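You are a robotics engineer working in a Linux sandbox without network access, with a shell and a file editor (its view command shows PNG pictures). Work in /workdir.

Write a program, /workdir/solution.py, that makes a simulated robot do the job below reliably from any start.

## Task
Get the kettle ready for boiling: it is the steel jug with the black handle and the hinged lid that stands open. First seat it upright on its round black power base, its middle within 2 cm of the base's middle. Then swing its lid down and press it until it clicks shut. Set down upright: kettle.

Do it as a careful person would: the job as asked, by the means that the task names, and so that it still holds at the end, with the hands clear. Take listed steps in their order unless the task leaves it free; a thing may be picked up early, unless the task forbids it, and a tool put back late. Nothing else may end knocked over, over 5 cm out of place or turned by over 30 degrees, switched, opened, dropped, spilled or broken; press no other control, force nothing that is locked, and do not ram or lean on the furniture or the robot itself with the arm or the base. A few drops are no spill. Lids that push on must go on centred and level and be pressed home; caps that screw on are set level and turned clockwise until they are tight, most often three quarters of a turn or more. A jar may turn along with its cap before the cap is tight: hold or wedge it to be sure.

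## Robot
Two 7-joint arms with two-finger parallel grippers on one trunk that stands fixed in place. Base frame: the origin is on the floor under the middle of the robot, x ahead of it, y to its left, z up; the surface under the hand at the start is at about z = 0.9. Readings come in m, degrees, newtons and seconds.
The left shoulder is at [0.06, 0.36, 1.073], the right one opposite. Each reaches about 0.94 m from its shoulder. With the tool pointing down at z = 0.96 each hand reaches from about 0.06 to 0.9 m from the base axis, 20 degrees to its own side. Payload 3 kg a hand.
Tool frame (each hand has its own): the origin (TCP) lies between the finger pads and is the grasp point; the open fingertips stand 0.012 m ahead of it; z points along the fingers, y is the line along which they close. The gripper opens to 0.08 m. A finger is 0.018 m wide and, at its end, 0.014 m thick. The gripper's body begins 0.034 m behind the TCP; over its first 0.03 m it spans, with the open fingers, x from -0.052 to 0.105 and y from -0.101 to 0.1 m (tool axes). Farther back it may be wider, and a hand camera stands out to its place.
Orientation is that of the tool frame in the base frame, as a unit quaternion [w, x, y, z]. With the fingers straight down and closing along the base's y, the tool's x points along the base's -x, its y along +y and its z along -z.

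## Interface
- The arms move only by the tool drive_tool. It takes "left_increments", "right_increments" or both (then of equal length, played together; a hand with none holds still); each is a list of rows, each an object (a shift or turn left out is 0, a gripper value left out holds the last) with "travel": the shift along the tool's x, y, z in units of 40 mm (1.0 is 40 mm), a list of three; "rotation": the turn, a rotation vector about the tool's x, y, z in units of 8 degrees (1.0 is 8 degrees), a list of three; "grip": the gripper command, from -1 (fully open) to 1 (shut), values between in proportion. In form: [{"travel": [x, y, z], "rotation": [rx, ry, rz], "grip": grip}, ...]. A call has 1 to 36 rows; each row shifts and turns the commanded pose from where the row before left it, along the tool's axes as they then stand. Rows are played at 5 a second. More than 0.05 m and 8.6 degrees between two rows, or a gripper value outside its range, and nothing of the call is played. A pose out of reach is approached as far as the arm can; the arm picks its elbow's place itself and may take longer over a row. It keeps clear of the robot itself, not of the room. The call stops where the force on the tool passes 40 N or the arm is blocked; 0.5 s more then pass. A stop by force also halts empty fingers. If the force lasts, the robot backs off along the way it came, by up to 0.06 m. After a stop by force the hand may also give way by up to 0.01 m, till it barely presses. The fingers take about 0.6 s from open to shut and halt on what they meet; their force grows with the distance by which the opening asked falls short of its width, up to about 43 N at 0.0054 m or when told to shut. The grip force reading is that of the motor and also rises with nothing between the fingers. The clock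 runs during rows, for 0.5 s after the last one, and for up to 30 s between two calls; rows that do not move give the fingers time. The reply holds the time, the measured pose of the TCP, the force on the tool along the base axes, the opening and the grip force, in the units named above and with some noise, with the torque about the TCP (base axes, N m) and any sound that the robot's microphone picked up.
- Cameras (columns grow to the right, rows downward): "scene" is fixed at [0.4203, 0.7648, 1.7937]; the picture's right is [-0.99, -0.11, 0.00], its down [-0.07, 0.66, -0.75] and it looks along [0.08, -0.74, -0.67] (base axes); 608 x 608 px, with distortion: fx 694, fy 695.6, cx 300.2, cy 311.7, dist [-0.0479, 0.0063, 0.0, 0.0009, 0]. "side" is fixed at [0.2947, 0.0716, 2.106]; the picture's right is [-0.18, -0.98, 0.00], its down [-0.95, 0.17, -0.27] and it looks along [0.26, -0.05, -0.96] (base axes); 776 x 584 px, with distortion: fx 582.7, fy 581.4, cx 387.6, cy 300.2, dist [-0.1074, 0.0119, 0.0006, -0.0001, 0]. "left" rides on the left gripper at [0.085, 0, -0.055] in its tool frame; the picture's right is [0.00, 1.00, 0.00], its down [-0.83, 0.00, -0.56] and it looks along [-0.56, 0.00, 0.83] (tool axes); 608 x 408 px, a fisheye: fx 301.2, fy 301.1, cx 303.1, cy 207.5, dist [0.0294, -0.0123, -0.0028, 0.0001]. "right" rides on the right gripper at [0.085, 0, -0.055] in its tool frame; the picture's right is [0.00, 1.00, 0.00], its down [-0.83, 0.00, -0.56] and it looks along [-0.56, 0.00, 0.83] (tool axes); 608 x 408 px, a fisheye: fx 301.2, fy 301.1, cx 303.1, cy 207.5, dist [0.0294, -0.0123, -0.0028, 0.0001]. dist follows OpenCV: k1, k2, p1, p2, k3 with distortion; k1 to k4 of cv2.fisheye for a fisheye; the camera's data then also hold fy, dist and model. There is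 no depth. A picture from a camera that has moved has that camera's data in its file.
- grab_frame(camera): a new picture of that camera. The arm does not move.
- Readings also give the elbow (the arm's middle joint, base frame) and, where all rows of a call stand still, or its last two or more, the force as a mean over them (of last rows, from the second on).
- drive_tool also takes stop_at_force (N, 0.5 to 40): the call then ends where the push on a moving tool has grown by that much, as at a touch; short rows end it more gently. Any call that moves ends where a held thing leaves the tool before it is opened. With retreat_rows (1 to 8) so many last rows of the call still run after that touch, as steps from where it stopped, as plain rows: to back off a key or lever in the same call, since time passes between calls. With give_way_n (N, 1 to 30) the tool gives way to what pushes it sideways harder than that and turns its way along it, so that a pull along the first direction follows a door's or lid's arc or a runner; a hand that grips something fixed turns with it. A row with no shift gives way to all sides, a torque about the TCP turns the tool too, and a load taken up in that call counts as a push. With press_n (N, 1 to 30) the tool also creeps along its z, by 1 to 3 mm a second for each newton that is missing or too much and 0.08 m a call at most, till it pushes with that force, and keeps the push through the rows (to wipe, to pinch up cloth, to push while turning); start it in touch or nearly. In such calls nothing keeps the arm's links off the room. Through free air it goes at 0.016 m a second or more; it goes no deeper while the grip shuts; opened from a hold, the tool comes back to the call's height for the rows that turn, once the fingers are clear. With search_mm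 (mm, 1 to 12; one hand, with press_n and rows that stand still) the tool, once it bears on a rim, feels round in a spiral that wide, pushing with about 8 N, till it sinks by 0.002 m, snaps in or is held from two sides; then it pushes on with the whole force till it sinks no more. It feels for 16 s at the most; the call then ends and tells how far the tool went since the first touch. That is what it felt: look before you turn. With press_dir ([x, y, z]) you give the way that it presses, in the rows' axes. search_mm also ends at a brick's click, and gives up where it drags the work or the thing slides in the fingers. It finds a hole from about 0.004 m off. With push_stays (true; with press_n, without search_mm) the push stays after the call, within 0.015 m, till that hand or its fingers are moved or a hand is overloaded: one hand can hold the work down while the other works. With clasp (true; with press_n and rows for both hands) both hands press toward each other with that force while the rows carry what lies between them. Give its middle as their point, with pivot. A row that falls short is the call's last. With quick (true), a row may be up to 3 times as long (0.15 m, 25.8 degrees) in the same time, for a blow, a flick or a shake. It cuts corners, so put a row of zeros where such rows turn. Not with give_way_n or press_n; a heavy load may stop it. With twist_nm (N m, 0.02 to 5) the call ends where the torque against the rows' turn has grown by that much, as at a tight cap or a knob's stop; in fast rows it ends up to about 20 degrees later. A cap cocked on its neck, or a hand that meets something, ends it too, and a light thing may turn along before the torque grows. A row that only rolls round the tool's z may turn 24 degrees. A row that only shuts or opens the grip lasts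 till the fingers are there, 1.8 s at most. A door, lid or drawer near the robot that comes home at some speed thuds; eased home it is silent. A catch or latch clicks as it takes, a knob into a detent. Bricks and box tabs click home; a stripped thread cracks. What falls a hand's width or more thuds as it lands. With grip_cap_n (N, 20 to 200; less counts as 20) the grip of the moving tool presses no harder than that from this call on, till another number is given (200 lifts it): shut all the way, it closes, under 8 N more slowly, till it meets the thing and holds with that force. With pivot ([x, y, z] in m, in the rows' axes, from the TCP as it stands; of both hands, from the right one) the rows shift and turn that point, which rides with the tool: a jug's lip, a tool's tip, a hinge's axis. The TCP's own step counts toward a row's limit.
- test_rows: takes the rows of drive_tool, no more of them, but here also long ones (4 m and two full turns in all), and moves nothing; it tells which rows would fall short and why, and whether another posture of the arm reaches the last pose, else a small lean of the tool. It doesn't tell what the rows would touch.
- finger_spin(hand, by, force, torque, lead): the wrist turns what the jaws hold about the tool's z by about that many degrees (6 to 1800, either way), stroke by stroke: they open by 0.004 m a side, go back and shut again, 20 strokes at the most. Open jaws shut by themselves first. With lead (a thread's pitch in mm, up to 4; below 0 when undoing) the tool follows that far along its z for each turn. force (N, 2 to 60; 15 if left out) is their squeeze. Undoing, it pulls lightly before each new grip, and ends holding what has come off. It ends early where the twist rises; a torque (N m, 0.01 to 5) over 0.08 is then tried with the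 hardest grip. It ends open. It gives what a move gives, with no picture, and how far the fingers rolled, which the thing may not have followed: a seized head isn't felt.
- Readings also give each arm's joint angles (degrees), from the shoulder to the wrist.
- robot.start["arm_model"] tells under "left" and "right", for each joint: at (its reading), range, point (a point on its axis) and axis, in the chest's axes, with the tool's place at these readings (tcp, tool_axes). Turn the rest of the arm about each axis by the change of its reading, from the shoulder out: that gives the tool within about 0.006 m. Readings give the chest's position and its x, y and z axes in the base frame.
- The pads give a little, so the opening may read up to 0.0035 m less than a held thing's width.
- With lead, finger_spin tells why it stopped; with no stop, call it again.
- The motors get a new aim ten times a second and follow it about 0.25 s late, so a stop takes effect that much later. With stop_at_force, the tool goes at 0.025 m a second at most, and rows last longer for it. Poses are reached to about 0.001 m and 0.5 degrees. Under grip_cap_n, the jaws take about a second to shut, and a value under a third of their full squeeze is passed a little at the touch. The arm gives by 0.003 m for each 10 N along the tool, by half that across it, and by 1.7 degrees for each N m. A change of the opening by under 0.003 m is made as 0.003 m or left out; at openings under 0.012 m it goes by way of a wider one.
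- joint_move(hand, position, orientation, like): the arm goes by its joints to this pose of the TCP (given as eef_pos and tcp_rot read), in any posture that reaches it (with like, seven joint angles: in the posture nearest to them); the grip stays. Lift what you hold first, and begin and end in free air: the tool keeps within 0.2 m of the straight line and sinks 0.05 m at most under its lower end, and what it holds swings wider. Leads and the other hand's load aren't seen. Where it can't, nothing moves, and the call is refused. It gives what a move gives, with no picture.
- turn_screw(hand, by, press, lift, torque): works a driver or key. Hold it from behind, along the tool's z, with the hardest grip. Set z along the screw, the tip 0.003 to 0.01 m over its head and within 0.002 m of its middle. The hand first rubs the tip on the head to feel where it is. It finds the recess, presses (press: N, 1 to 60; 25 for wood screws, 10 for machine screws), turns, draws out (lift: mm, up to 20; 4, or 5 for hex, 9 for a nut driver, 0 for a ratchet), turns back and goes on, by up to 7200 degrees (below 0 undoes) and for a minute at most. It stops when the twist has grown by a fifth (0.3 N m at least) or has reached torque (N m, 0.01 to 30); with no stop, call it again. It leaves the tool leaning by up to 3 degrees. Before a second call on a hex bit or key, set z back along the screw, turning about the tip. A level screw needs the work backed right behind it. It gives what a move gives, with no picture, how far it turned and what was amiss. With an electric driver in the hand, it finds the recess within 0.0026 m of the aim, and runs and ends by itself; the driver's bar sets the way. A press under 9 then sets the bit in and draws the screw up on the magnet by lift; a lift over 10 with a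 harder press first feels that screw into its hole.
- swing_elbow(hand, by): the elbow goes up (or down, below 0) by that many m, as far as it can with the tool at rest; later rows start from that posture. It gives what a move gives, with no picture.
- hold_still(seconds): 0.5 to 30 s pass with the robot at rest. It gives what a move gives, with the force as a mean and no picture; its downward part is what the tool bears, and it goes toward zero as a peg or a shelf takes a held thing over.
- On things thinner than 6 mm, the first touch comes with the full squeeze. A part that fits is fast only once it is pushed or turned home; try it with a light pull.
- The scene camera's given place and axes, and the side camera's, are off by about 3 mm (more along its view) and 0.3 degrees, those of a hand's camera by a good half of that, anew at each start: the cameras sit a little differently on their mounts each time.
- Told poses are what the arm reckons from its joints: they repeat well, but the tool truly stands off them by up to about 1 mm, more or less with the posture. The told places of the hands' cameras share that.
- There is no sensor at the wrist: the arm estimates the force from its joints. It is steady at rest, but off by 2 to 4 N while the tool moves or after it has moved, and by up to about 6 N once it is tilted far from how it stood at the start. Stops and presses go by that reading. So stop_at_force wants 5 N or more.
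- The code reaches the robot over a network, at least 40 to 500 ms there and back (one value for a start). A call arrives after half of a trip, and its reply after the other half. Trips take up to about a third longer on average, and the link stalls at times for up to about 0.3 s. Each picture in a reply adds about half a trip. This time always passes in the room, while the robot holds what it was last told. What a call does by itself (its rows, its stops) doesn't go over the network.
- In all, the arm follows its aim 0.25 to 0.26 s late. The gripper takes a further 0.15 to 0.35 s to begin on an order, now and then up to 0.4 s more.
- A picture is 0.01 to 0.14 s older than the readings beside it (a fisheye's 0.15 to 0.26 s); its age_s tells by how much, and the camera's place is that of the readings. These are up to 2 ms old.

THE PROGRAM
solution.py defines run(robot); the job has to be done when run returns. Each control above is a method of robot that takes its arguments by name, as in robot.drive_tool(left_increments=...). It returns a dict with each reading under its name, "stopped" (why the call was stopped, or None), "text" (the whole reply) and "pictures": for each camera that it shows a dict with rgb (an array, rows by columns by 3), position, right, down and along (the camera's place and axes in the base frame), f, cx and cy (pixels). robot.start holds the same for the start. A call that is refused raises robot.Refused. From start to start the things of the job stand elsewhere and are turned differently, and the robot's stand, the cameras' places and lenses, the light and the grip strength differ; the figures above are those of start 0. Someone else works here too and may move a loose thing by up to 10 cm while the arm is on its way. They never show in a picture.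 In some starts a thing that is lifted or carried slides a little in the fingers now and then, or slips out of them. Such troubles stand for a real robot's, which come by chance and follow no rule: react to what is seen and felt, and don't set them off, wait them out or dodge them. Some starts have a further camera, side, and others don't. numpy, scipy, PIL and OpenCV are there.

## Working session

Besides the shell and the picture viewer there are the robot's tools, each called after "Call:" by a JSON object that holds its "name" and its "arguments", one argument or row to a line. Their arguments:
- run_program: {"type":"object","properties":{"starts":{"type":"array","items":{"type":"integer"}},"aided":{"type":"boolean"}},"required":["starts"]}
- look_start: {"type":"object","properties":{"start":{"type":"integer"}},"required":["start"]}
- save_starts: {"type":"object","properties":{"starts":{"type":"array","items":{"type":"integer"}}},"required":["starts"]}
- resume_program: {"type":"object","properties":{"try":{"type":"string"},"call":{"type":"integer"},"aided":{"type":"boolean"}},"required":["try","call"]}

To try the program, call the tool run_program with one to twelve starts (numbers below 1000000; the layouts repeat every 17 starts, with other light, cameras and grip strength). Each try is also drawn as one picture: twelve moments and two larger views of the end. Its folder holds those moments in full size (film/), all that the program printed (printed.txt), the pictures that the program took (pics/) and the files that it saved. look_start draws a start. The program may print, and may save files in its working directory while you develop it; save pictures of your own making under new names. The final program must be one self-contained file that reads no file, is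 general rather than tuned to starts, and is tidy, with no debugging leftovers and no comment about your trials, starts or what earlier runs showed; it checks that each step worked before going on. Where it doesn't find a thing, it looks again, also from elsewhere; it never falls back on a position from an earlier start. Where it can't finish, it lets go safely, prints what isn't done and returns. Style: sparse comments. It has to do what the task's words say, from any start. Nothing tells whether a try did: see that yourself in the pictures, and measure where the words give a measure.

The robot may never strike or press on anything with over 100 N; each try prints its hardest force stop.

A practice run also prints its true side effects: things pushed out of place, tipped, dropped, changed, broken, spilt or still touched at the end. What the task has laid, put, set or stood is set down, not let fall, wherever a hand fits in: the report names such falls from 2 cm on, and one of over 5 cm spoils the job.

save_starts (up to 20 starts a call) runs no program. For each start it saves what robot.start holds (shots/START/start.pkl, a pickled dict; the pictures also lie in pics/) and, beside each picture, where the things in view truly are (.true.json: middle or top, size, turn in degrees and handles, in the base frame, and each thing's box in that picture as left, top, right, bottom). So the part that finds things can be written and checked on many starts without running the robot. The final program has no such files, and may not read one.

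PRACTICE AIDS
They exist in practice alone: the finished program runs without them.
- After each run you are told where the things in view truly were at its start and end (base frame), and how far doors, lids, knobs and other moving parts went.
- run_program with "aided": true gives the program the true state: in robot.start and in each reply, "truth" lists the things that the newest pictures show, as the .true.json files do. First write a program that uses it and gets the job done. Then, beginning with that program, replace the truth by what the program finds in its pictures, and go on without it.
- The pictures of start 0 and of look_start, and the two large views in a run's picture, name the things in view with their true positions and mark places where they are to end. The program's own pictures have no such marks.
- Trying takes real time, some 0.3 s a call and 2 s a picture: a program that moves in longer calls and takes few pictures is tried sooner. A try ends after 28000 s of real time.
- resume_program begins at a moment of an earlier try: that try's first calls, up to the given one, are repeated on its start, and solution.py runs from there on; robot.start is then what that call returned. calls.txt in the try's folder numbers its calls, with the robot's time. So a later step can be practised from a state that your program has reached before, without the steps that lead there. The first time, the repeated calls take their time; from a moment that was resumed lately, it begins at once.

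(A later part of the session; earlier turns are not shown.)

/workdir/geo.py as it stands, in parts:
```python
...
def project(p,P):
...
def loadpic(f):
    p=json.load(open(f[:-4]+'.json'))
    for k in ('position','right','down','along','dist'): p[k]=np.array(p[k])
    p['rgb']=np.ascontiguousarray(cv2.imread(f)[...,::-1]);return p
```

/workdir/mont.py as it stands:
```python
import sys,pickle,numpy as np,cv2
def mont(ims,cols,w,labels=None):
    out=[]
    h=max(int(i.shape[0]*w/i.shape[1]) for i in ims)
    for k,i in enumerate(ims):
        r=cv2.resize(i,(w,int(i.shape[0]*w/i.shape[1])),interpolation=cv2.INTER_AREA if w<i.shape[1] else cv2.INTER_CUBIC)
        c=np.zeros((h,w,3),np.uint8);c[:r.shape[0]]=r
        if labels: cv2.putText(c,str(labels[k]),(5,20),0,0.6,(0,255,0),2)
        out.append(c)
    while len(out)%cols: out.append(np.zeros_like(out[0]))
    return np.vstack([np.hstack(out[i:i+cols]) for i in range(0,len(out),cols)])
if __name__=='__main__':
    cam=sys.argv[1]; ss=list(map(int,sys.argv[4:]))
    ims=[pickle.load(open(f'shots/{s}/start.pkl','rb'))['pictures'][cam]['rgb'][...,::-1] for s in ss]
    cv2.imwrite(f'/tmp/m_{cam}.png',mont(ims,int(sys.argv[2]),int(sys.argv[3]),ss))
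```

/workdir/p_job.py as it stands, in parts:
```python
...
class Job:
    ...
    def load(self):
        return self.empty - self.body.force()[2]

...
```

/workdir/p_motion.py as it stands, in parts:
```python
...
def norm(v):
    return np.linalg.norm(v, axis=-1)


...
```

```bash
cd /workdir && cat pr.sh rm.py geo.py build.sh; ./pr.sh 010_start100 "TRUE|off|hold \[|SETBACK|!" | head -70; ls runs/010_start100 | head
```

```text
#!/bin/bash
# pr.sh RUNPREFIX pattern
cat /workdir/runs/$1*/debug.txt | grep -E "${2:-.}" | cut -c1-${3:-150}
import sys,glob,cv2,numpy as np
from mont import mont
d=sys.argv[1]; fs=sorted(glob.glob(f'runs/{d}*/pics/*.png'))
if len(sys.argv)>4: fs=[f for f in fs if any(a in f.split('/')[-1] for a in sys.argv[4:])]
ims=[(255*(cv2.imread(f)/255.)**0.7).astype(np.uint8) for f in fs]
cv2.imwrite('/tmp/c.png',mont(ims,int(sys.argv[2]),int(sys.argv[3]),[f.split('/')[-1][:-4] for f in fs]))
import numpy as np,cv2,pickle,json,glob
def project(p,P):
    P=np.asarray(P,float)-np.asarray(p['position'])
    x,y,z=P@np.asarray(p['right']),P@np.asarray(p['down']),P@np.asarray(p['along'])
    k=np.asarray(p.get('dist',np.zeros(5)))
    if p.get('model')=='fisheye':
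        r=np.hypot(x,y)+1e-12; t=np.arctan2(r,z); t2=t*t
        s=t*(1+t2*(k[0]+t2*(k[1]+t2*(k[2]+t2*k[3]))))/r
        u,v=x*s,y*s; ok=t<1.35
    else:
        ok=z>0.02; z=np.where(ok,z,1); a,b=x/z,y/z; r2=a*a+b*b; ok=ok&(r2<1.2)
        s=1+r2*(k[0]+r2*(k[1]+r2*k[4]))
        u=a*s+2*k[2]*a*b+k[3]*(r2+2*a*a); v=b*s+k[2]*(r2+2*b*b)+2*k[3]*a*b
    uv=np.stack([p['cx']+p['f']*u,p['cy']+p.get('fy',p['f'])*v],-1)
    return np.where(ok[...,None],uv,-1e4)
def ray(p,uv):
    uv=np.asarray(uv,float).reshape(-1,1,2)
    K=np.array([[p['f'],0,p['cx']],[0,p['fy'],p['cy']],[0,0,1.]])
    if p['model']=='fisheye': n=cv2.fisheye.undistortPoints(uv,K,np.asarray(p['dist']))
    else: n=cv2.undistortPoints(uv,K,np.asarray(p['dist']))
    n=n.reshape(-1,2)
    d=n[:,:1]*np.asarray(p['right'])+n[:,1:]*np.asarray(p['down'])+np.asarray(p['along'])
    return d/np.linalg.norm(d,axis=1,keepdims=True)
def onz(p,uv,z):
    d=ray(p,uv);o=np.asarray(p['position']);return o+d*((z-o[2])/d[:,2:])
def tri(obs):
    A=np.zeros((3,3));b=np.zeros(3)
    for p,uv in obs:
        d=ray(p,uv)[0];M=np.eye(3)-np.outer(d,d);A+=M;b+=M@np.asarray(p['position'])
    return np.linalg.solve(A,b)
def ortho(p,z,x0=0.2,x1=1.2,y0=-0.8,y1=0.7,res=0.003):
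    X,Y=np.meshgrid(np.arange(x1,x0,-res),np.arange(y1,y0,-res),indexing='ij')
    uv=project(p,np.stack([X,Y,np.full_like(X,z)],-1)).astype(np.float32)
    return cv2.remap(p['rgb'],uv[...,0],uv[...,1],cv2.INTER_LINEAR)
def start(s): return pickle.load(open(f'/workdir/shots/{s}/start.pkl','rb'))
def truth(s):
    T={}
    for f in glob.glob(f'/workdir/shots/{s}/pics/*.true.json'):
        for t in json.load(open(f))['things']: T[t['name']]=t
    return T
def loadpic(f):
    p=json.load(open(f[:-4]+'.json'))
    for k in ('position','right','down','along','dist'): p[k]=np.array(p[k])
    p['rgb']=np.ascontiguousarray(cv2.imread(f)[...,::-1]);return p
#!/bin/bash
cd /workdir; cat p_motion.py p_debug.py p_$1.py p_job.py > solution.py; python -c "import ast;ast.parse(open('solution.py').read())"
  TRUE kettle [0.505  0.1952 0.9003] yaw -90.0 tilt 0.3 lid 82
  TRUE base [ 0.877 -0.229  0.9  ]
  TRUE kettle [0.505  0.1952 0.9003] yaw -90.0 tilt 0.3 lid 82
  TRUE kettle [0.505  0.1952 0.9003] yaw -90.0 tilt 0.3 lid 82
  TRUE kettle [0.505  0.1952 0.9003] yaw -90.0 tilt 0.3 lid 82
  TRUE kettle [0.5021 0.1947 0.8999] yaw -88.2 tilt 0.1 lid 82
  TRUE kettle [0.4679 0.1948 0.9315] yaw -71.8 tilt 2.8 lid 82
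   hold [0.1033 0.0058 0.1479] [  1.3   2.  -18.2]
  TRUE kettle [ 0.6708 -0.2163  0.9239] yaw -116.1 tilt 0.6 lid 82
   hold [0.1032 0.0058 0.1481] [  1.5   2.3 -18.6]
  TRUE base [ 0.877 -0.229  0.9  ]
  TRUE kettle [ 0.8759 -0.2296  0.9419] yaw -141.0 tilt 0.1 lid 82
   hold [0.1032 0.0057 0.1482] [  1.3   2.3 -18.8]
  TRUE base [ 0.877 -0.229  0.9  ]
      ! drive_tool stopped in row 7 (right hand): the force on the tool changed by as much as was asked; the commanded pose now lies on the row's line
  TRUE kettle [ 0.8821 -0.2284  0.9269] yaw -141.0 tilt 1.8 lid 82
   hold [0.1036 0.0052 0.1478] [  1.3   2.1 -18.5]
  TRUE base [ 0.877 -0.229  0.9  ]
   off 0.0051424999842045495
  TRUE kettle [ 0.8815 -0.2283  0.9261] yaw -141.3 tilt 7.8 lid 82
  TRUE base [ 0.877 -0.23   0.9  ]
   off 0.011870274510287774
SETBACK the kettle does not sit in the middle of its base
  TRUE kettle [ 0.8815 -0.2283  0.9261] yaw -141.3 tilt 7.8 lid 82
  TRUE base [ 0.877 -0.23   0.9  ]
  TRUE kettle [ 0.8815 -0.2283  0.9261] yaw -141.3 tilt 7.8 lid 82
  TRUE kettle [ 0.8815 -0.2283  0.9261] yaw -141.3 tilt 7.8 lid 82
  TRUE kettle [ 0.8815 -0.2283  0.9261] yaw -141.3 tilt 7.8 lid 82
  TRUE kettle [ 0.8834 -0.2272  0.9275] yaw -140.8 tilt 8.2 lid 82
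  TRUE kettle [ 0.8781 -0.2229  0.9572] yaw -137.8 tilt 1.0 lid 82
   hold [0.1024 0.0005 0.1455] [ 0.1  3.7 -3. ]
  TRUE kettle [ 0.8781 -0.2229  0.9572] yaw -137.8 tilt 1.0 lid 82
   hold [0.1024 0.0005 0.1455] [ 0.1  3.7 -3. ]
  TRUE base [ 0.877 -0.229  0.9  ]
  TRUE kettle [ 0.8754 -0.2285  0.9418] yaw -141.2 tilt 0.5 lid 82
   hold [0.1028 0.0009 0.1449] [ 0.3  3.9 -2.5]
  TRUE base [ 0.877 -0.229  0.9  ]
      ! drive_tool stopped in row 7 (right hand): the force on the tool changed by as much as was asked; the commanded pose now lies on the row's line
  TRUE kettle [ 0.8811 -0.2266  0.9269] yaw -141.1 tilt 1.7 lid 82
   hold [0.1026 0.0006 0.1454] [ 0.3  3.6 -2.6]
  TRUE base [ 0.878 -0.229  0.9  ]
   off 0.003929572665631722
  TRUE kettle [ 0.8811 -0.2284  0.9259] yaw -142.0 tilt 7.6 lid 82
  TRUE base [ 0.879 -0.228  0.9  ]
   off 0.013541809446343759
SETBACK the kettle does not sit in the middle of its base
  TRUE kettle [ 0.8811 -0.2284  0.9259] yaw -142.0 tilt 7.6 lid 82
  TRUE base [ 0.879 -0.228  0.9  ]
  TRUE kettle [ 0.8811 -0.2284  0.9259] yaw -142.0 tilt 7.6 lid 82
  TRUE kettle [ 0.8811 -0.2284  0.9259] yaw -142.0 tilt 7.6 lid 82
  TRUE kettle [ 0.8811 -0.2284  0.9259] yaw -142.0 tilt 7.6 lid 82
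  TRUE kettle [ 0.8813 -0.2279  0.9261] yaw -141.6 tilt 7.7 lid 82
  TRUE kettle [ 0.8739 -0.2181  0.9545] yaw -136.7 tilt 0.8 lid 82
   hold [0.1021 0.0017 0.1476] [ 0.5  3.8 -5.7]
  TRUE kettle [ 0.8739 -0.2181  0.9545] yaw -136.7 tilt 0.8 lid 82
   hold [0.1022 0.0017 0.1476] [ 0.5  3.8 -5.7]
  TRUE base [ 0.879 -0.227  0.9  ]
  TRUE kettle [ 0.8783 -0.2261  0.9414] yaw -140.2 tilt 0.2 lid 82
   hold [0.1027 0.001  0.1477] [ 0.6  4.  -5.9]
  TRUE base [ 0.879 -0.227  0.9  ]
      ! drive_tool stopped in row 8 (right hand): the force on the tool changed by as much as was asked; the commanded pose now lies on the row's line
  TRUE kettle [ 0.8807 -0.2253  0.9267] yaw -141.0 tilt 1.3 lid 82
   hold [0.1023 0.0015 0.1475] [ 0.7  3.9 -5.7]
  TRUE base [ 0.879 -0.227  0.9  ]
   off 0.002392552313060788
  TRUE kettle [ 0.8806 -0.2266  0.9264] yaw -141.2 tilt 8.0 lid 82
  TRUE base [ 0.879 -0.227  0.9  ]
   off 0.01332680013752459
SETBACK the kettle does not sit in the middle of its base
  TRUE kettle [ 0.8806 -0.2266  0.9264] yaw -141.2 tilt 8.0 lid 82
calls.txt
debug.txt
film
film.png
log.json
pics
printed.txt
solution.py
```

View /workdir/runs/010_start100/film.png

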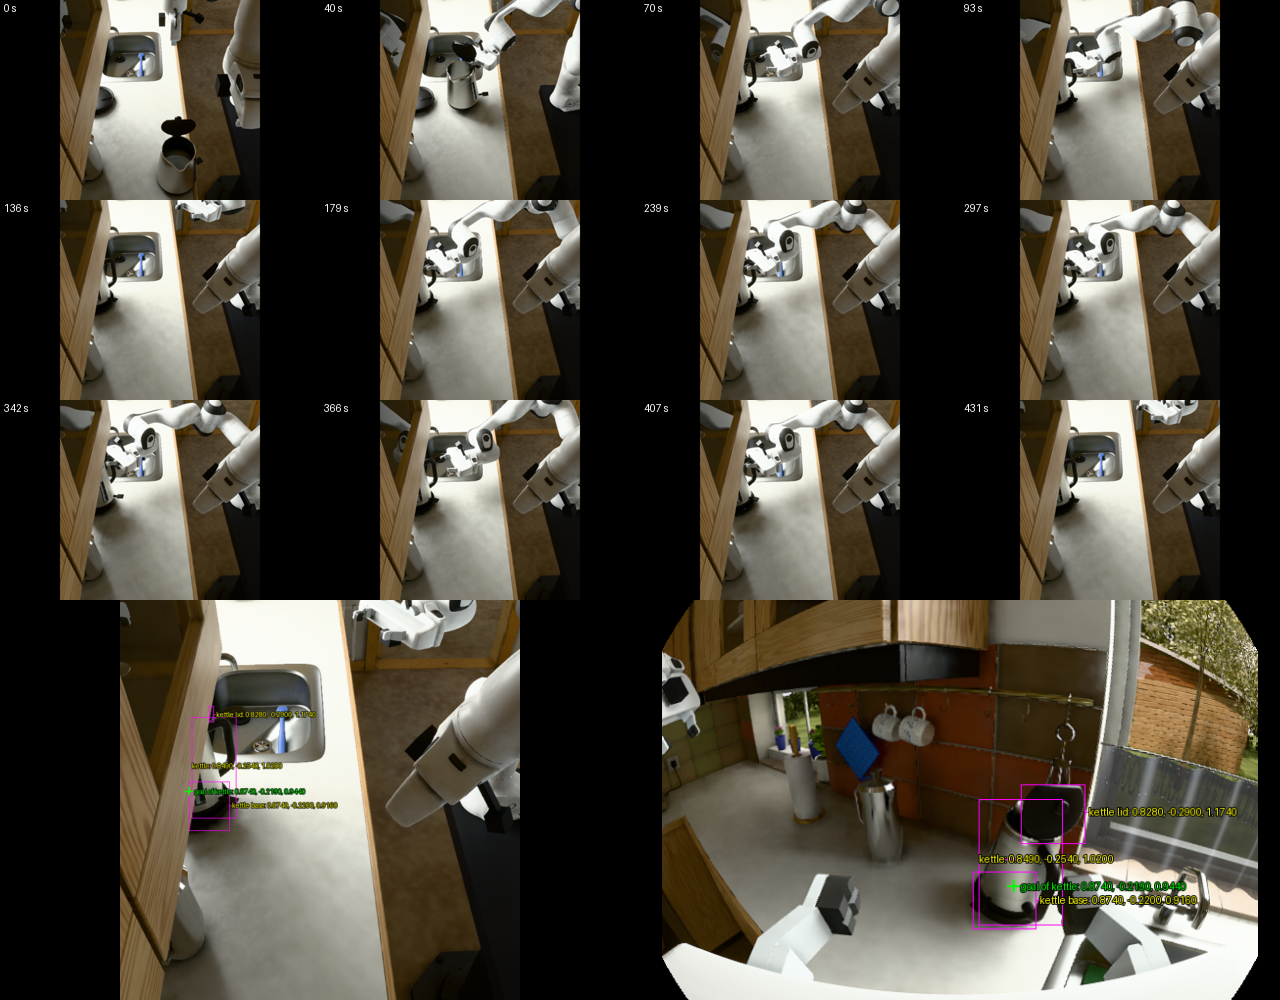

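```bash
cd /workdir && ls runs/010_start100/pics | head -40; python - <<'E'
import json
L=json.load(open('runs/010_start100/log.json'))
for i,l in enumerate(L[:32]): print(i,l['cam'],l['stage'],[t['name'] for t in l['truth']])
for t in L[0]['truth']: print(t)
E
```

```text
000_left.json
000_left.png
000_right.json
000_right.png
000_scene.json
000_scene.png
000_side.json
000_side.png
001_right.json
001_right.png
002_left.json
002_left.png
003_scene.json
003_scene.png
004_side.json
004_side.png
011_right.json
011_right.png
012_left.json
012_left.png
015_right.json
015_right.png
016_left.json
016_left.png
018_right.json
018_right.png
019_left.json
019_left.png
024_right.json
024_right.png
028_right.json
028_right.png
029_left.json
029_left.png
036_right.json
036_right.png
037_left.json
037_left.png
038_scene.json
038_scene.png
0 right survey<attempt ['kettle', 'kettle base', 'kettle lid']
1 left survey<attempt ['kettle', 'kettle base', 'kettle lid']
2 scene survey<attempt ['kettle', 'kettle base', 'kettle lid']
3 side survey<attempt ['kettle', 'kettle base', 'kettle lid']
4 right unmoved<take ['kettle', 'kettle base', 'kettle lid', 'kettle switch']
5 left unmoved<take ['kettle', 'kettle base', 'kettle lid', 'kettle switch']
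6 right unmoved<take ['kettle', 'kettle base', 'kettle lid', 'kettle switch', 'vacuum jug', 'vacuum jug stopper']
7 left unmoved<take ['kettle', 'kettle base', 'kettle lid', 'kettle switch', 'vacuum jug', 'vacuum jug stopper']
8 right unmoved<take ['kettle', 'kettle base', 'kettle lid', 'kettle switch', 'vacuum jug', 'vacuum jug stopper']
9 left unmoved<take ['kettle', 'kettle base', 'kettle lid', 'kettle switch', 'vacuum jug', 'vacuum jug stopper']
10 right take<attempt ['kettle', 'kettle base', 'kettle lid', 'kettle switch', 'vacuum jug', 'vacuum jug stopper']
11 right see_held<check_hold ['kettle', 'kettle base', 'kettle lid', 'kettle switch', 'vacuum jug stopper', 'vacuum jug']
12 left see_held<check_hold ['kettle', 'kettle base', 'kettle lid', 'kettle switch', 'vacuum jug stopper', 'vacuum jug']
13 right see_held<check_hold ['kettle', 'kettle base', 'kettle lid', 'kettle switch', 'kettle base cord', 'kettle base plug']
14 left see_held<check_hold ['kettle', 'kettle base', 'kettle lid', 'kettle switch', 'kettle base cord', 'kettle base plug']
15 scene see_held<check_hold ['kettle', 'kettle base', 'kettle lid', 'kettle switch', 'kettle base cord', 'kettle base plug']
16 side see_held<check_hold ['kettle', 'kettle base', 'kettle lid', 'kettle switch', 'kettle base cord', 'kettle base plug']
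17 right see_held<check_hold ['kettle', 'kettle base', 'kettle lid', 'kettle switch', 'kettle base cord', 'kettle base plug']
18 left see_held<check_hold ['kettle', 'kettle base', 'kettle lid', 'kettle switch', 'kettle base cord', 'kettle base plug']
19 scene see_held<check_hold ['kettle', 'kettle base', 'kettle lid', 'kettle switch', 'kettle base cord', 'kettle base plug']
20 side see_held<check_hold ['kettle', 'kettle base', 'kettle lid', 'kettle switch', 'kettle base cord', 'kettle base plug']
21 right see_held<seat ['kettle', 'kettle base', 'kettle lid', 'kettle switch', 'kettle base cord', 'kettle base plug']
22 left see_held<seat ['kettle', 'kettle base', 'kettle lid', 'kettle switch', 'kettle base cord', 'kettle base plug']
23 scene see_held<seat ['kettle', 'kettle base', 'kettle lid', 'kettle switch', 'kettle base cord', 'kettle base plug']
24 side see_held<seat ['kettle', 'kettle base', 'kettle lid', 'kettle switch', 'kettle base cord', 'kettle base plug']
25 right unmoved<confirm_seat ['kettle', 'kettle base', 'kettle lid', 'kettle switch', 'kettle base cord', 'kettle base plug']
26 left unmoved<confirm_seat ['kettle', 'kettle base', 'kettle lid', 'kettle switch', 'kettle base cord', 'kettle base plug']
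27 scene unmoved<confirm_seat ['kettle', 'kettle base', 'kettle lid', 'kettle switch', 'kettle base cord', 'kettle base plug']
28 side unmoved<confirm_seat ['kettle', 'kettle base', 'kettle lid', 'kettle switch', 'kettle base cord', 'kettle base plug']
29 right survey<attempt ['kettle', 'kettle base', 'kettle lid']
30 left survey<attempt ['kettle', 'kettle base', 'kettle lid']
31 scene survey<attempt ['kettle', 'kettle base', 'kettle lid']
{'name': 'kettle', 'centre': [0.505, 0.164, 0.998], 'size': [0.219, 0.156, 0.196], 'yaw': -90.0, 'tilt': 0, 'foot_top_z': [0.9, 1.096], 'handles': [[0.505, 0.07, 1.013]]}
{'name': 'kettle base', 'centre': [0.877, -0.229, 0.916], 'size': [0.179, 0.179, 0.023], 'yaw': -13.0, 'tilt': 3, 'foot_top_z': [0.898, 0.934]}
{'name': 'kettle lid', 'centre': [0.506, 0.142, 1.156], 'handles': [[0.505, 0.121, 1.176]], 'moves': 'turns', 'axis': [1.0, 0.0, 0.0], 'pivot': [0.505, 0.133, 1.099], 'now': 82.0, 'shut_open': [0.0, 82.0]}
```

```bash
cd /workdir && cat crop.py; python - <<'E'
import sys; sys.path.insert(0,'.')
from geo import *
import glob, json
from mont import mont
fs=sorted(f for f in glob.glob('runs/010_start100/pics/*.png') if '/000_' not in f)
ims=[];names=[]
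for i in (0,3,13,14,16,17,18,22,25,26,28):
    p=loadpic(fs[i]); c=np.array([0.877,-0.229,0.93])
    uv=project(p,c); d=np.linalg.norm(c-p['position']); r=int(p['f']*0.2/d)
    M=np.array([[210/r,0,210-uv[0]*210/r],[0,210/r,210-uv[1]*210/r]])
    im=cv2.warpAffine(p['rgb'][...,::-1],M,(420,420),flags=cv2.INTER_CUBIC)
    ims.append((255*(im/255.)**0.6).astype(np.uint8)); names.append(fs[i].split('/')[-1])
cv2.imwrite('/tmp/c.png',mont(ims,4,400,names))
L=json.load(open('runs/010_start100/log.json'))
for t in L[25]['truth']: print(t)
E
```

```text
import sys,pickle,json,numpy as np,cv2
from mont import mont
name=sys.argv[1]; pad=float(sys.argv[2]); ims=[];lab=[]
for a in sys.argv[5:]:
    s,cam=a.split(':')
    im=pickle.load(open(f'shots/{s}/start.pkl','rb'))['pictures'][cam]['rgb'][...,::-1]
    T=[t for t in json.load(open(f'shots/{s}/pics/000_{cam}.true.json'))['things'] if t['name']==name and 'box' in t]
    if not T: continue
    l,t,r,b=T[0]['box'];c=((l+r)/2,(t+b)/2);h=int(max(r-l,b-t)*pad)
    p=cv2.getRectSubPix(np.ascontiguousarray(im),(h,h),c)
    p=(255*(p/255.)**0.6).astype(np.uint8)
    ims.append(p);lab.append(a)
cv2.imwrite('/tmp/c.png',mont(ims,int(sys.argv[3]),int(sys.argv[4]),lab))
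{'name': 'kettle', 'centre': [0.855, -0.261, 1.02], 'size': [0.219, 0.156, 0.196], 'yaw': -141.0, 'tilt': 8, 'foot_top_z': [0.905, 1.136], 'handles': [[0.782, -0.321, 1.025]]}
{'name': 'kettle base', 'centre': [0.877, -0.23, 0.916], 'size': [0.179, 0.179, 0.023], 'yaw': -14.0, 'tilt': 3, 'foot_top_z': [0.899, 0.932]}
{'name': 'kettle lid', 'centre': [0.834, -0.296, 1.175], 'handles': [[0.817, -0.312, 1.192]], 'moves': 'turns', 'axis': [0.63, -0.77, -0.09], 'pivot': [0.829, -0.293, 1.117], 'now': 82.0, 'shut_open': [0.0, 82.0]}
{'name': 'kettle switch', 'centre': [0.778, -0.191, 0.951], 'handles': [[0.773, -0.19, 0.955]], 'moves': 'turns', 'axis': [-0.35, -0.92, -0.14], 'pivot': [0.814, -0.205, 0.95], 'now': -0.0, 'shut_open': [0.0, 14.0]}
{'name': 'kettle base cord', 'centre': [0.919, -0.23, 0.938], 'corners': [[1.019, -0.237, 1.024], [0.786, -0.228, 0.91], [0.785, -0.23, 0.917], [1.019, -0.24, 1.03]], 'top_z': 1.03}
{'name': 'kettle base plug', 'centre': [1.03, -0.24, 1.06], 'size': [0.036, 0.04, 0.043], 'yaw': -90.0, 'tilt': 90, 'foot_top_z': [1.04, 1.08]}
```

View /tmp/c.png

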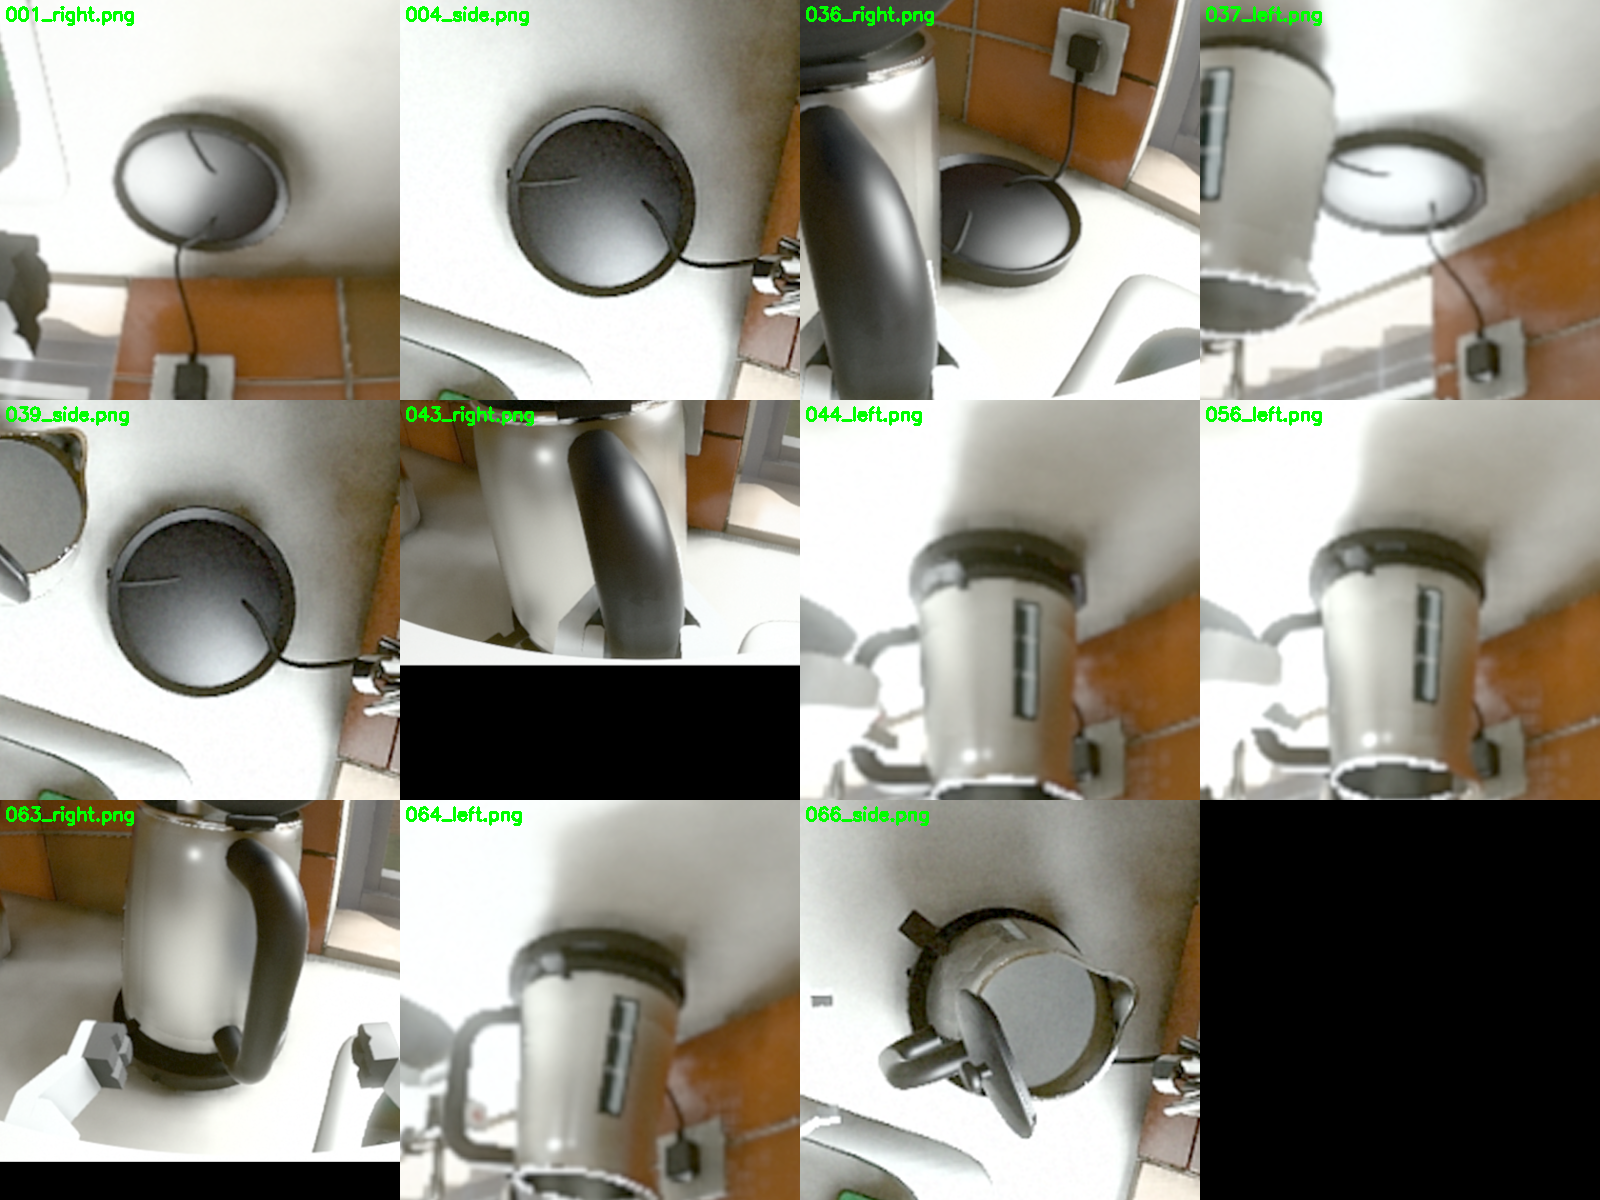

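```bash
cd /workdir && for r in 010_start108 010_start113 010_start112 010_start101 010_start102; do echo == $r; ./pr.sh $r "TRUE|off|hold \[|SETBACK|click" 110 | uniq | tail -n +5 | head -32; done
```

```text
== 010_start108
  TRUE kettle [0.41   0.1227 0.929 ] yaw -93.3 tilt 0.5 lid 82
   hold [ 0.1029 -0.0007  0.1442] [-0.8  4.1  2.8]
  TRUE kettle [ 0.648  -0.1745  0.9141] yaw -117.2 tilt 4.7 lid 82
   hold [ 0.1026 -0.0029  0.1472] [0.3 8.8 9.3]
  TRUE base [ 0.847 -0.173  0.9  ]
  TRUE kettle [ 0.8457 -0.1725  0.942 ] yaw -136.4 tilt 0.4 lid 82
   hold [ 0.1024 -0.0026  0.1474] [0.1 8.8 9. ]
  TRUE base [ 0.847 -0.173  0.9  ]
  TRUE kettle [ 0.8519 -0.175   0.9252] yaw -137.0 tilt 1.8 lid 82
   hold [ 0.1021 -0.0029  0.1472] [-0.2  8.7  8.8]
  TRUE base [ 0.848 -0.174  0.9  ]
   off 0.003992233134250846
  TRUE kettle [ 0.8503 -0.176   0.9227] yaw -138.7 tilt 5.4 lid 82
  TRUE base [ 0.848 -0.174  0.9  ]
   off 0.008975654308305674
  TRUE kettle [ 0.8503 -0.176   0.9227] yaw -138.7 tilt 5.4 lid 82
  TRUE kettle [ 0.8503 -0.176   0.9227] yaw -138.7 tilt 5.4 lid 3
      ! drive_tool stopped in row 18 (right hand): the force on the tool changed by as much as was asked; the 
  TRUE kettle [ 0.8494 -0.1769  0.9221] yaw -139.2 tilt 5.1 lid -0
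  TRUE base [ 0.848 -0.174  0.9  ]
   off 0.009545943150771206
== 010_start113
  TRUE kettle [0.5077 0.1646 0.9208] yaw -91.5 tilt 1.5 lid 82
   hold [ 0.1005 -0.0005  0.1506] [-0.4  6.1  1.3]
  TRUE kettle [ 0.5278 -0.1954  0.9258] yaw -110.5 tilt 0.5 lid 82
   hold [ 0.1005 -0.0004  0.1503] [-0.4  6.   1.3]
  TRUE base [ 0.734 -0.235  0.9  ]
  TRUE kettle [ 0.7338 -0.2347  0.9442] yaw -139.5 tilt 0.2 lid 82
   hold [ 0.1008 -0.0004  0.1502] [-0.5  5.8  1.6]
  TRUE base [ 0.734 -0.235  0.9  ]
  TRUE kettle [ 0.7407 -0.235   0.9226] yaw -141.1 tilt 2.2 lid 82
   hold [ 0.1004 -0.0007  0.1503] [-0.9  5.1  2.8]
  TRUE base [ 0.746 -0.243  0.9  ]
   off 0.010820556378070343
  TRUE kettle [ 0.7442 -0.2462  0.9368] yaw -140.3 tilt 1.6 lid 82
   hold [ 0.1006 -0.0014  0.1501] [-1.2  5.4  2.6]
  TRUE base [ 0.746 -0.243  0.9  ]
  TRUE kettle [ 0.7524 -0.2416  0.9228] yaw -141.1 tilt 2.4 lid 82
   hold [ 0.1009 -0.0013  0.1501] [-1.6  4.3  3.6]
  TRUE base [ 0.751 -0.245  0.9  ]
   off 0.0036381695350146607
  TRUE kettle [ 0.7537 -0.2423  0.9224] yaw -141.1 tilt 5.2 lid 82
  TRUE base [ 0.752 -0.245  0.9  ]
   off 0.006197651094965738
  TRUE kettle [ 0.7537 -0.2423  0.9224] yaw -141.1 tilt 5.2 lid 82
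  TRUE kettle [ 0.7537 -0.2423  0.9224] yaw -141.1 tilt 5.2 lid 3
      ! drive_tool stopped in row 17 (right hand): the force on the tool changed by as much as was asked; the 
  TRUE kettle [ 0.7538 -0.2431  0.9221] yaw -141.1 tilt 4.9 lid -0
  TRUE base [ 0.752 -0.245  0.9  ]
   off 0.005894419738982668
== 010_start112
  TRUE kettle [0.6622 0.3166 0.9289] yaw -93.9 tilt 0.1 lid 82
   hold [ 0.103  -0.0016  0.1447] [-0.4  4.6  3.8]
  TRUE kettle [ 0.6047 -0.0472  0.9251] yaw -100.4 tilt 0.2 lid 82
   hold [ 0.1027 -0.0011  0.1447] [-0.6  4.7  4.2]
  TRUE base [ 0.812 -0.065  0.9  ]
  TRUE kettle [ 0.8134 -0.0698  0.9399] yaw -130.5 tilt 0.9 lid 82
   hold [ 0.1029 -0.0024  0.1451] [-0.7  5.5  6. ]
  TRUE base [ 0.817 -0.068  0.9  ]
  TRUE kettle [ 0.8198 -0.066   0.9246] yaw -128.9 tilt 1.3 lid 82
   hold [ 0.1031 -0.002   0.1456] [-0.4  5.2  6.3]
  TRUE base [ 0.825 -0.071  0.9  ]
   off 0.00747330416570324
  TRUE kettle [ 0.8218 -0.0702  0.9203] yaw -127.7 tilt 3.8 lid 76
  TRUE base [ 0.827 -0.074  0.9  ]
   off 0.009797556658310447
  TRUE kettle [ 0.8218 -0.0702  0.9203] yaw -127.7 tilt 3.8 lid 76
  TRUE kettle [ 0.8218 -0.0702  0.9203] yaw -127.7 tilt 3.8 lid 3
      ! drive_tool stopped in row 16 (right hand): the force on the tool changed by as much as was asked; the 
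  TRUE kettle [ 0.822  -0.07    0.9204] yaw -127.8 tilt 3.6 lid -0
  TRUE base [ 0.827 -0.074  0.9  ]
   off 0.00992023627851731
== 010_start101
  TRUE kettle [ 0.5001 -0.1126  0.927 ] yaw -88.8 tilt 0.6 lid 82
   hold [0.1026 0.0008 0.1472] [ 0.2  3.9 -1.6]
  TRUE kettle [ 0.5844 -0.2553  0.9248] yaw -118.7 tilt 0.3 lid 82
   hold [0.1025 0.0003 0.1474] [ 0.1  4.3 -1.5]
  TRUE base [ 0.792 -0.27   0.9  ]
  TRUE kettle [ 0.7906 -0.2678  0.9418] yaw -143.1 tilt 0.8 lid 82
   hold [0.1025 0.0011 0.1473] [ 0.2  3.9 -1.4]
  TRUE base [ 0.792 -0.27   0.9  ]
  TRUE kettle [ 0.7939 -0.269   0.9165] yaw -142.8 tilt 0.4 lid 82
   hold [0.1029 0.0005 0.1472] [ 0.1  4.2 -1.6]
  TRUE base [ 0.792 -0.27   0.9  ]
   off 0.002116600531309771
  TRUE kettle [ 0.7939 -0.2708  0.916 ] yaw -144.0 tilt 0.1 lid 82
  TRUE base [ 0.792 -0.27   0.9  ]
   off 0.0022644147495481767
  TRUE kettle [ 0.7939 -0.2708  0.916 ] yaw -144.0 tilt 0.1 lid 82
  TRUE kettle [ 0.7939 -0.2708  0.916 ] yaw -144.0 tilt 0.1 lid 3
      ! drive_tool stopped in row 16 (right hand): the force on the tool changed by as much as was asked; the 
  TRUE kettle [ 0.7939 -0.2708  0.916 ] yaw -144.0 tilt 0.1 lid -0
  TRUE base [ 0.792 -0.27   0.9  ]
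   off 0.0022644147495481767
== 010_start102
  TRUE kettle [0.4971 0.1796 0.9301] yaw -92.4 tilt 0.5 lid 82
   hold [ 0.1026 -0.0011  0.144 ] [-0.5  4.2  2. ]
  TRUE kettle [ 0.6685 -0.1506  0.9208] yaw -114.8 tilt 1.0 lid 82
   hold [ 0.1024 -0.003   0.1457] [-0.9  5.2  6.4]
  TRUE base [ 0.868 -0.157  0.9  ]
  TRUE kettle [ 0.8677 -0.157   0.942 ] yaw -136.3 tilt 0.3 lid 82
   hold [ 0.1023 -0.0027  0.1459] [-0.6  5.3  7. ]
  TRUE base [ 0.868 -0.157  0.9  ]
  TRUE kettle [ 0.8674 -0.1569  0.916 ] yaw -135.4 tilt 0.1 lid 82
   hold [ 0.1024 -0.0032  0.1456] [-0.8  5.5  6.5]
  TRUE base [ 0.868 -0.157  0.9  ]
   off 0.0005865206585116652
  TRUE kettle [ 0.8672 -0.1573  0.9159] yaw -135.8 tilt 0.2 lid 82
  TRUE base [ 0.868 -0.157  0.9  ]
   off 0.0008665195970172613
  TRUE kettle [ 0.8672 -0.1573  0.9159] yaw -135.8 tilt 0.2 lid 82
  TRUE kettle [ 0.8672 -0.1573  0.9159] yaw -135.8 tilt 0.2 lid 3
      ! drive_tool stopped in row 15 (right hand): the force on the tool changed by as much as was asked; the 
  TRUE kettle [ 0.8672 -0.1573  0.9159] yaw -135.8 tilt 0.2 lid -0
  TRUE base [ 0.868 -0.157  0.9  ]
   off 0.0008665195970172613
```

```bash
cd /workdir
python - <<'E'
import sys; sys.path.insert(0,'.')
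from geo import *
import glob, json
from mont import mont
fs=sorted(f for f in glob.glob('runs/010_start108/pics/*.png') if '/000_' not in f)
L=json.load(open('runs/010_start108/log.json'))
print(len(fs),len(L))
ims=[];names=[]
for f,l in zip(fs,L):
    if l['cam']=='right':
        ims.append(cv2.imread(f)); names.append(f.split('/')[-1][:3]+' '+l['stage'])
cv2.imwrite('/tmp/c.png',mont(ims,3,608,names))
E
```

```text
37 37
```

View /tmp/c.png

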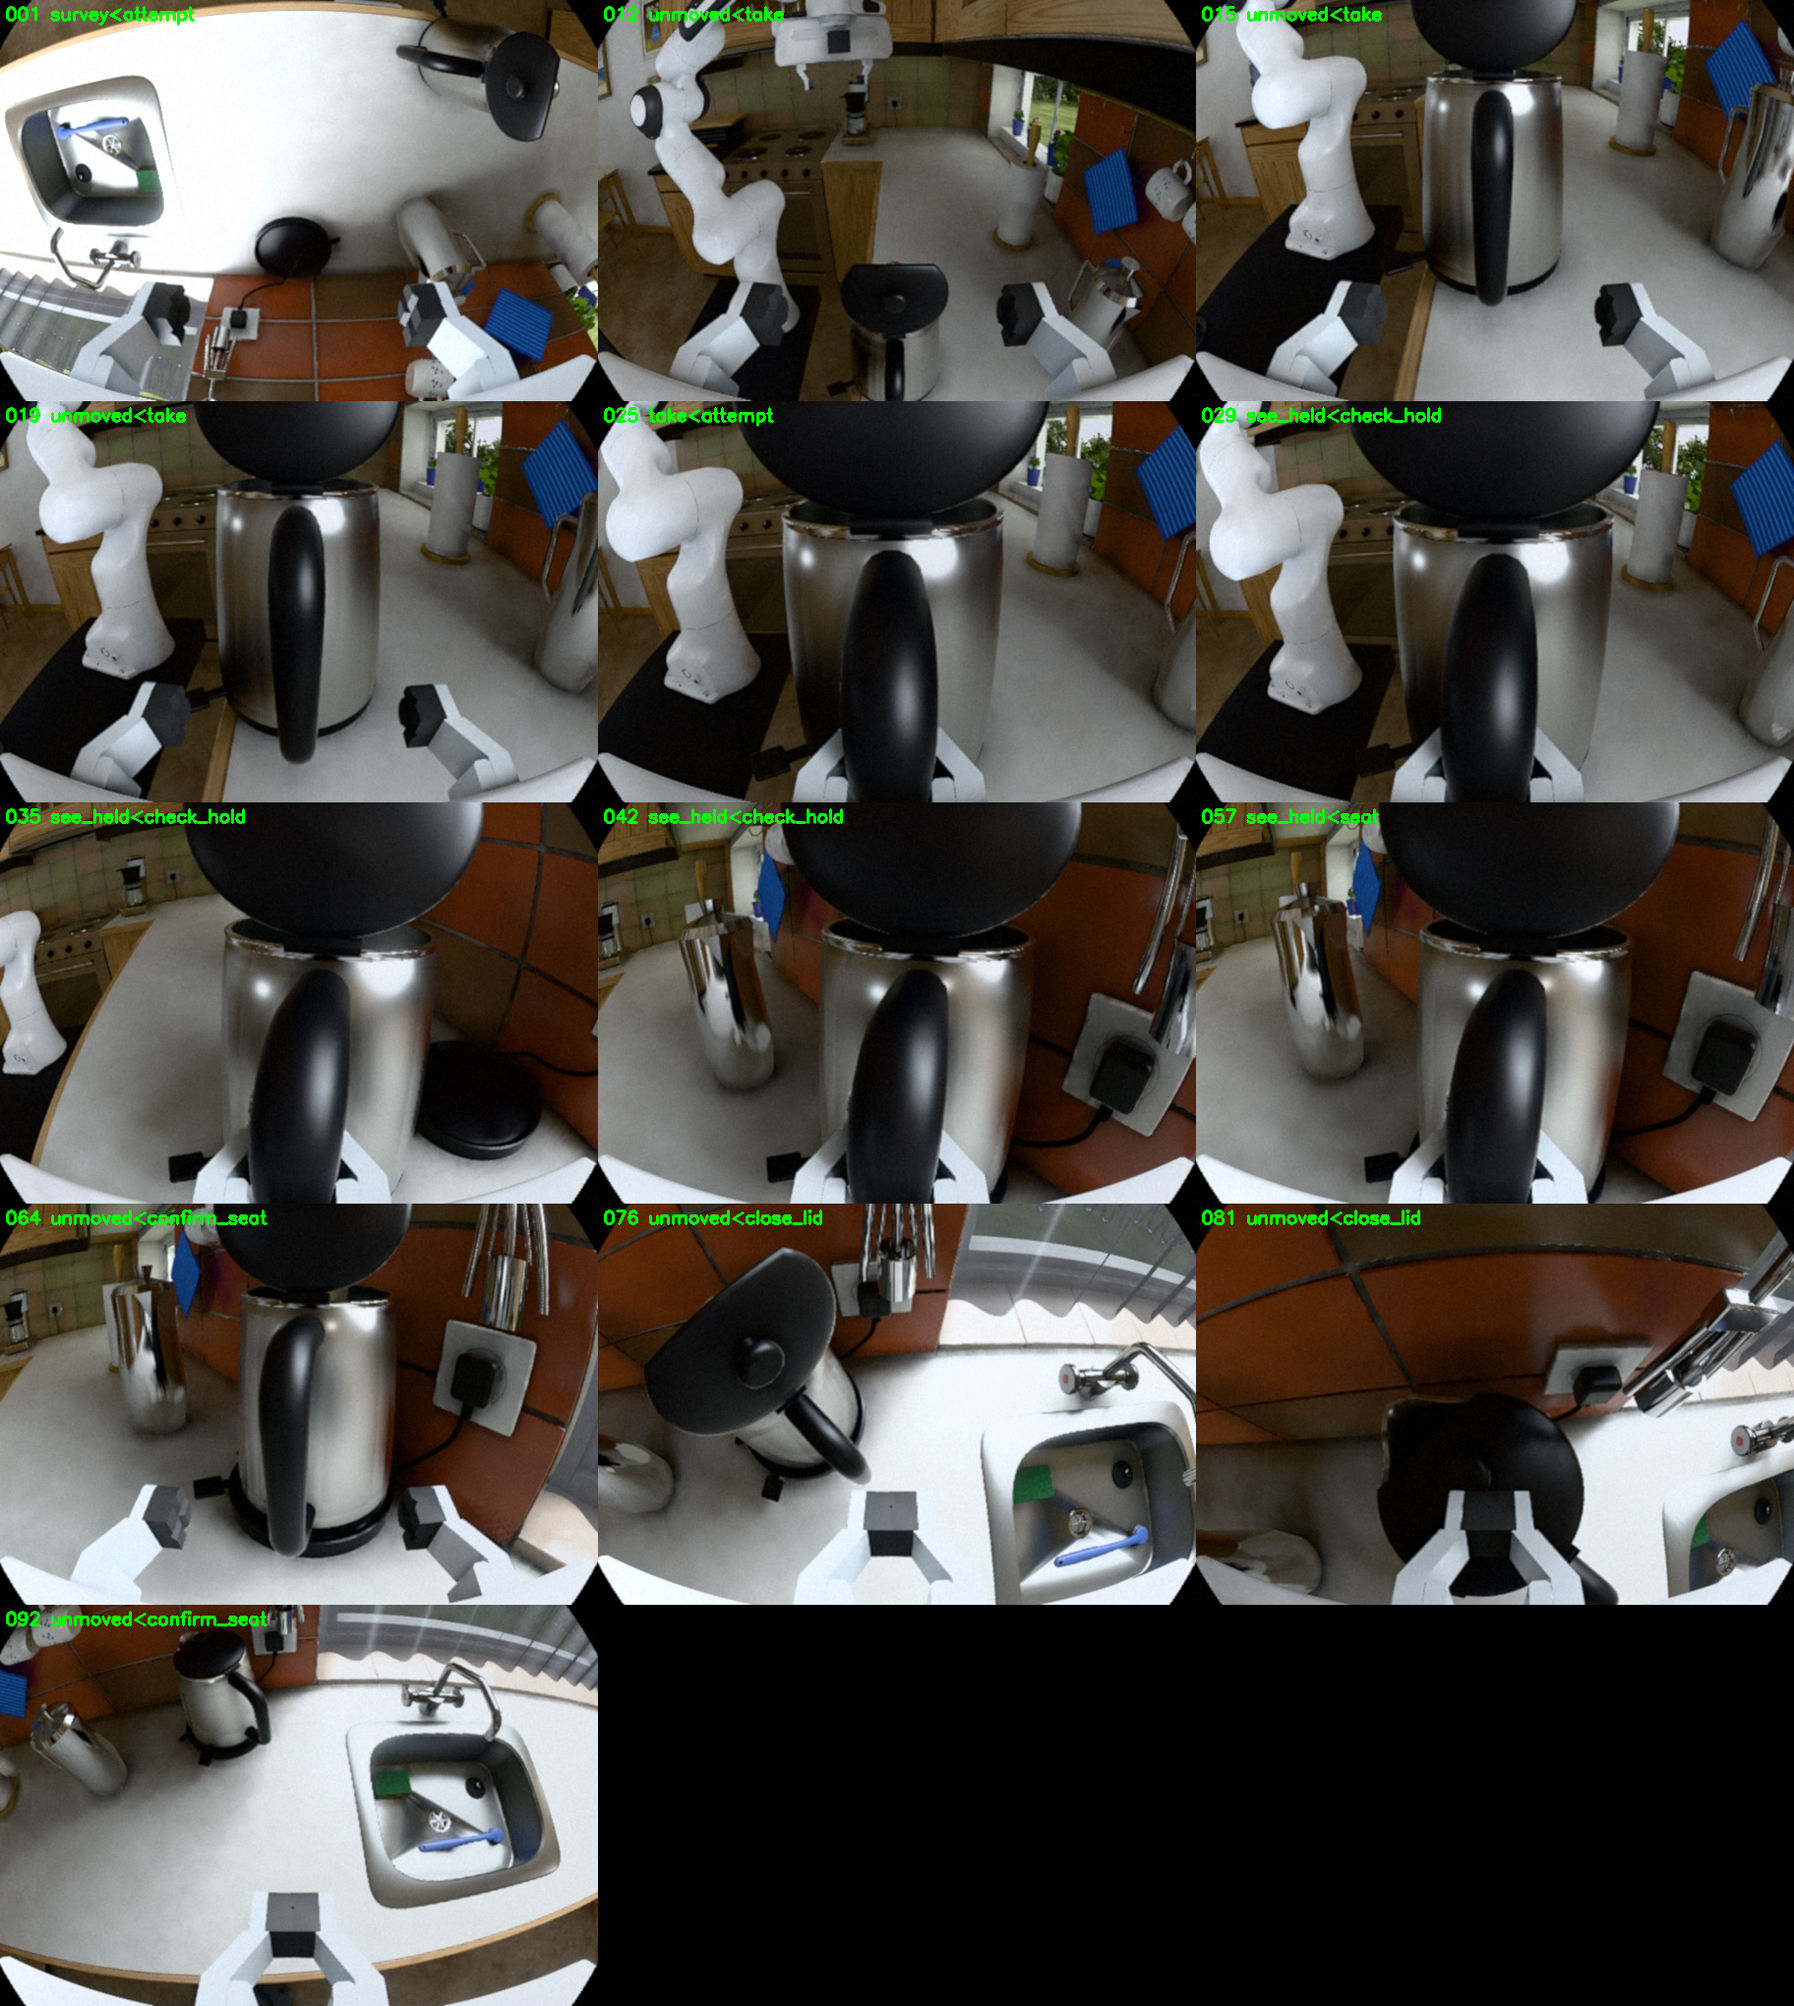

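```bash
cd /workdir && python - <<'E'
import sys; sys.path.insert(0,'.')
from geo import *
import glob, json
from mont import mont
fs=sorted(f for f in glob.glob('runs/010_start108/pics/*.png') if '/000_' not in f)
L=json.load(open('runs/010_start108/log.json'))
ims=[];names=[]
for f,l in zip(fs,L):
    if l['cam']=='left':
        ims.append(cv2.imread(f)); names.append(f.split('/')[-1][:3]+' '+l['stage'])
cv2.imwrite('/tmp/c.png',mont(ims,3,520,names))
E
```

```text
(no output)
```

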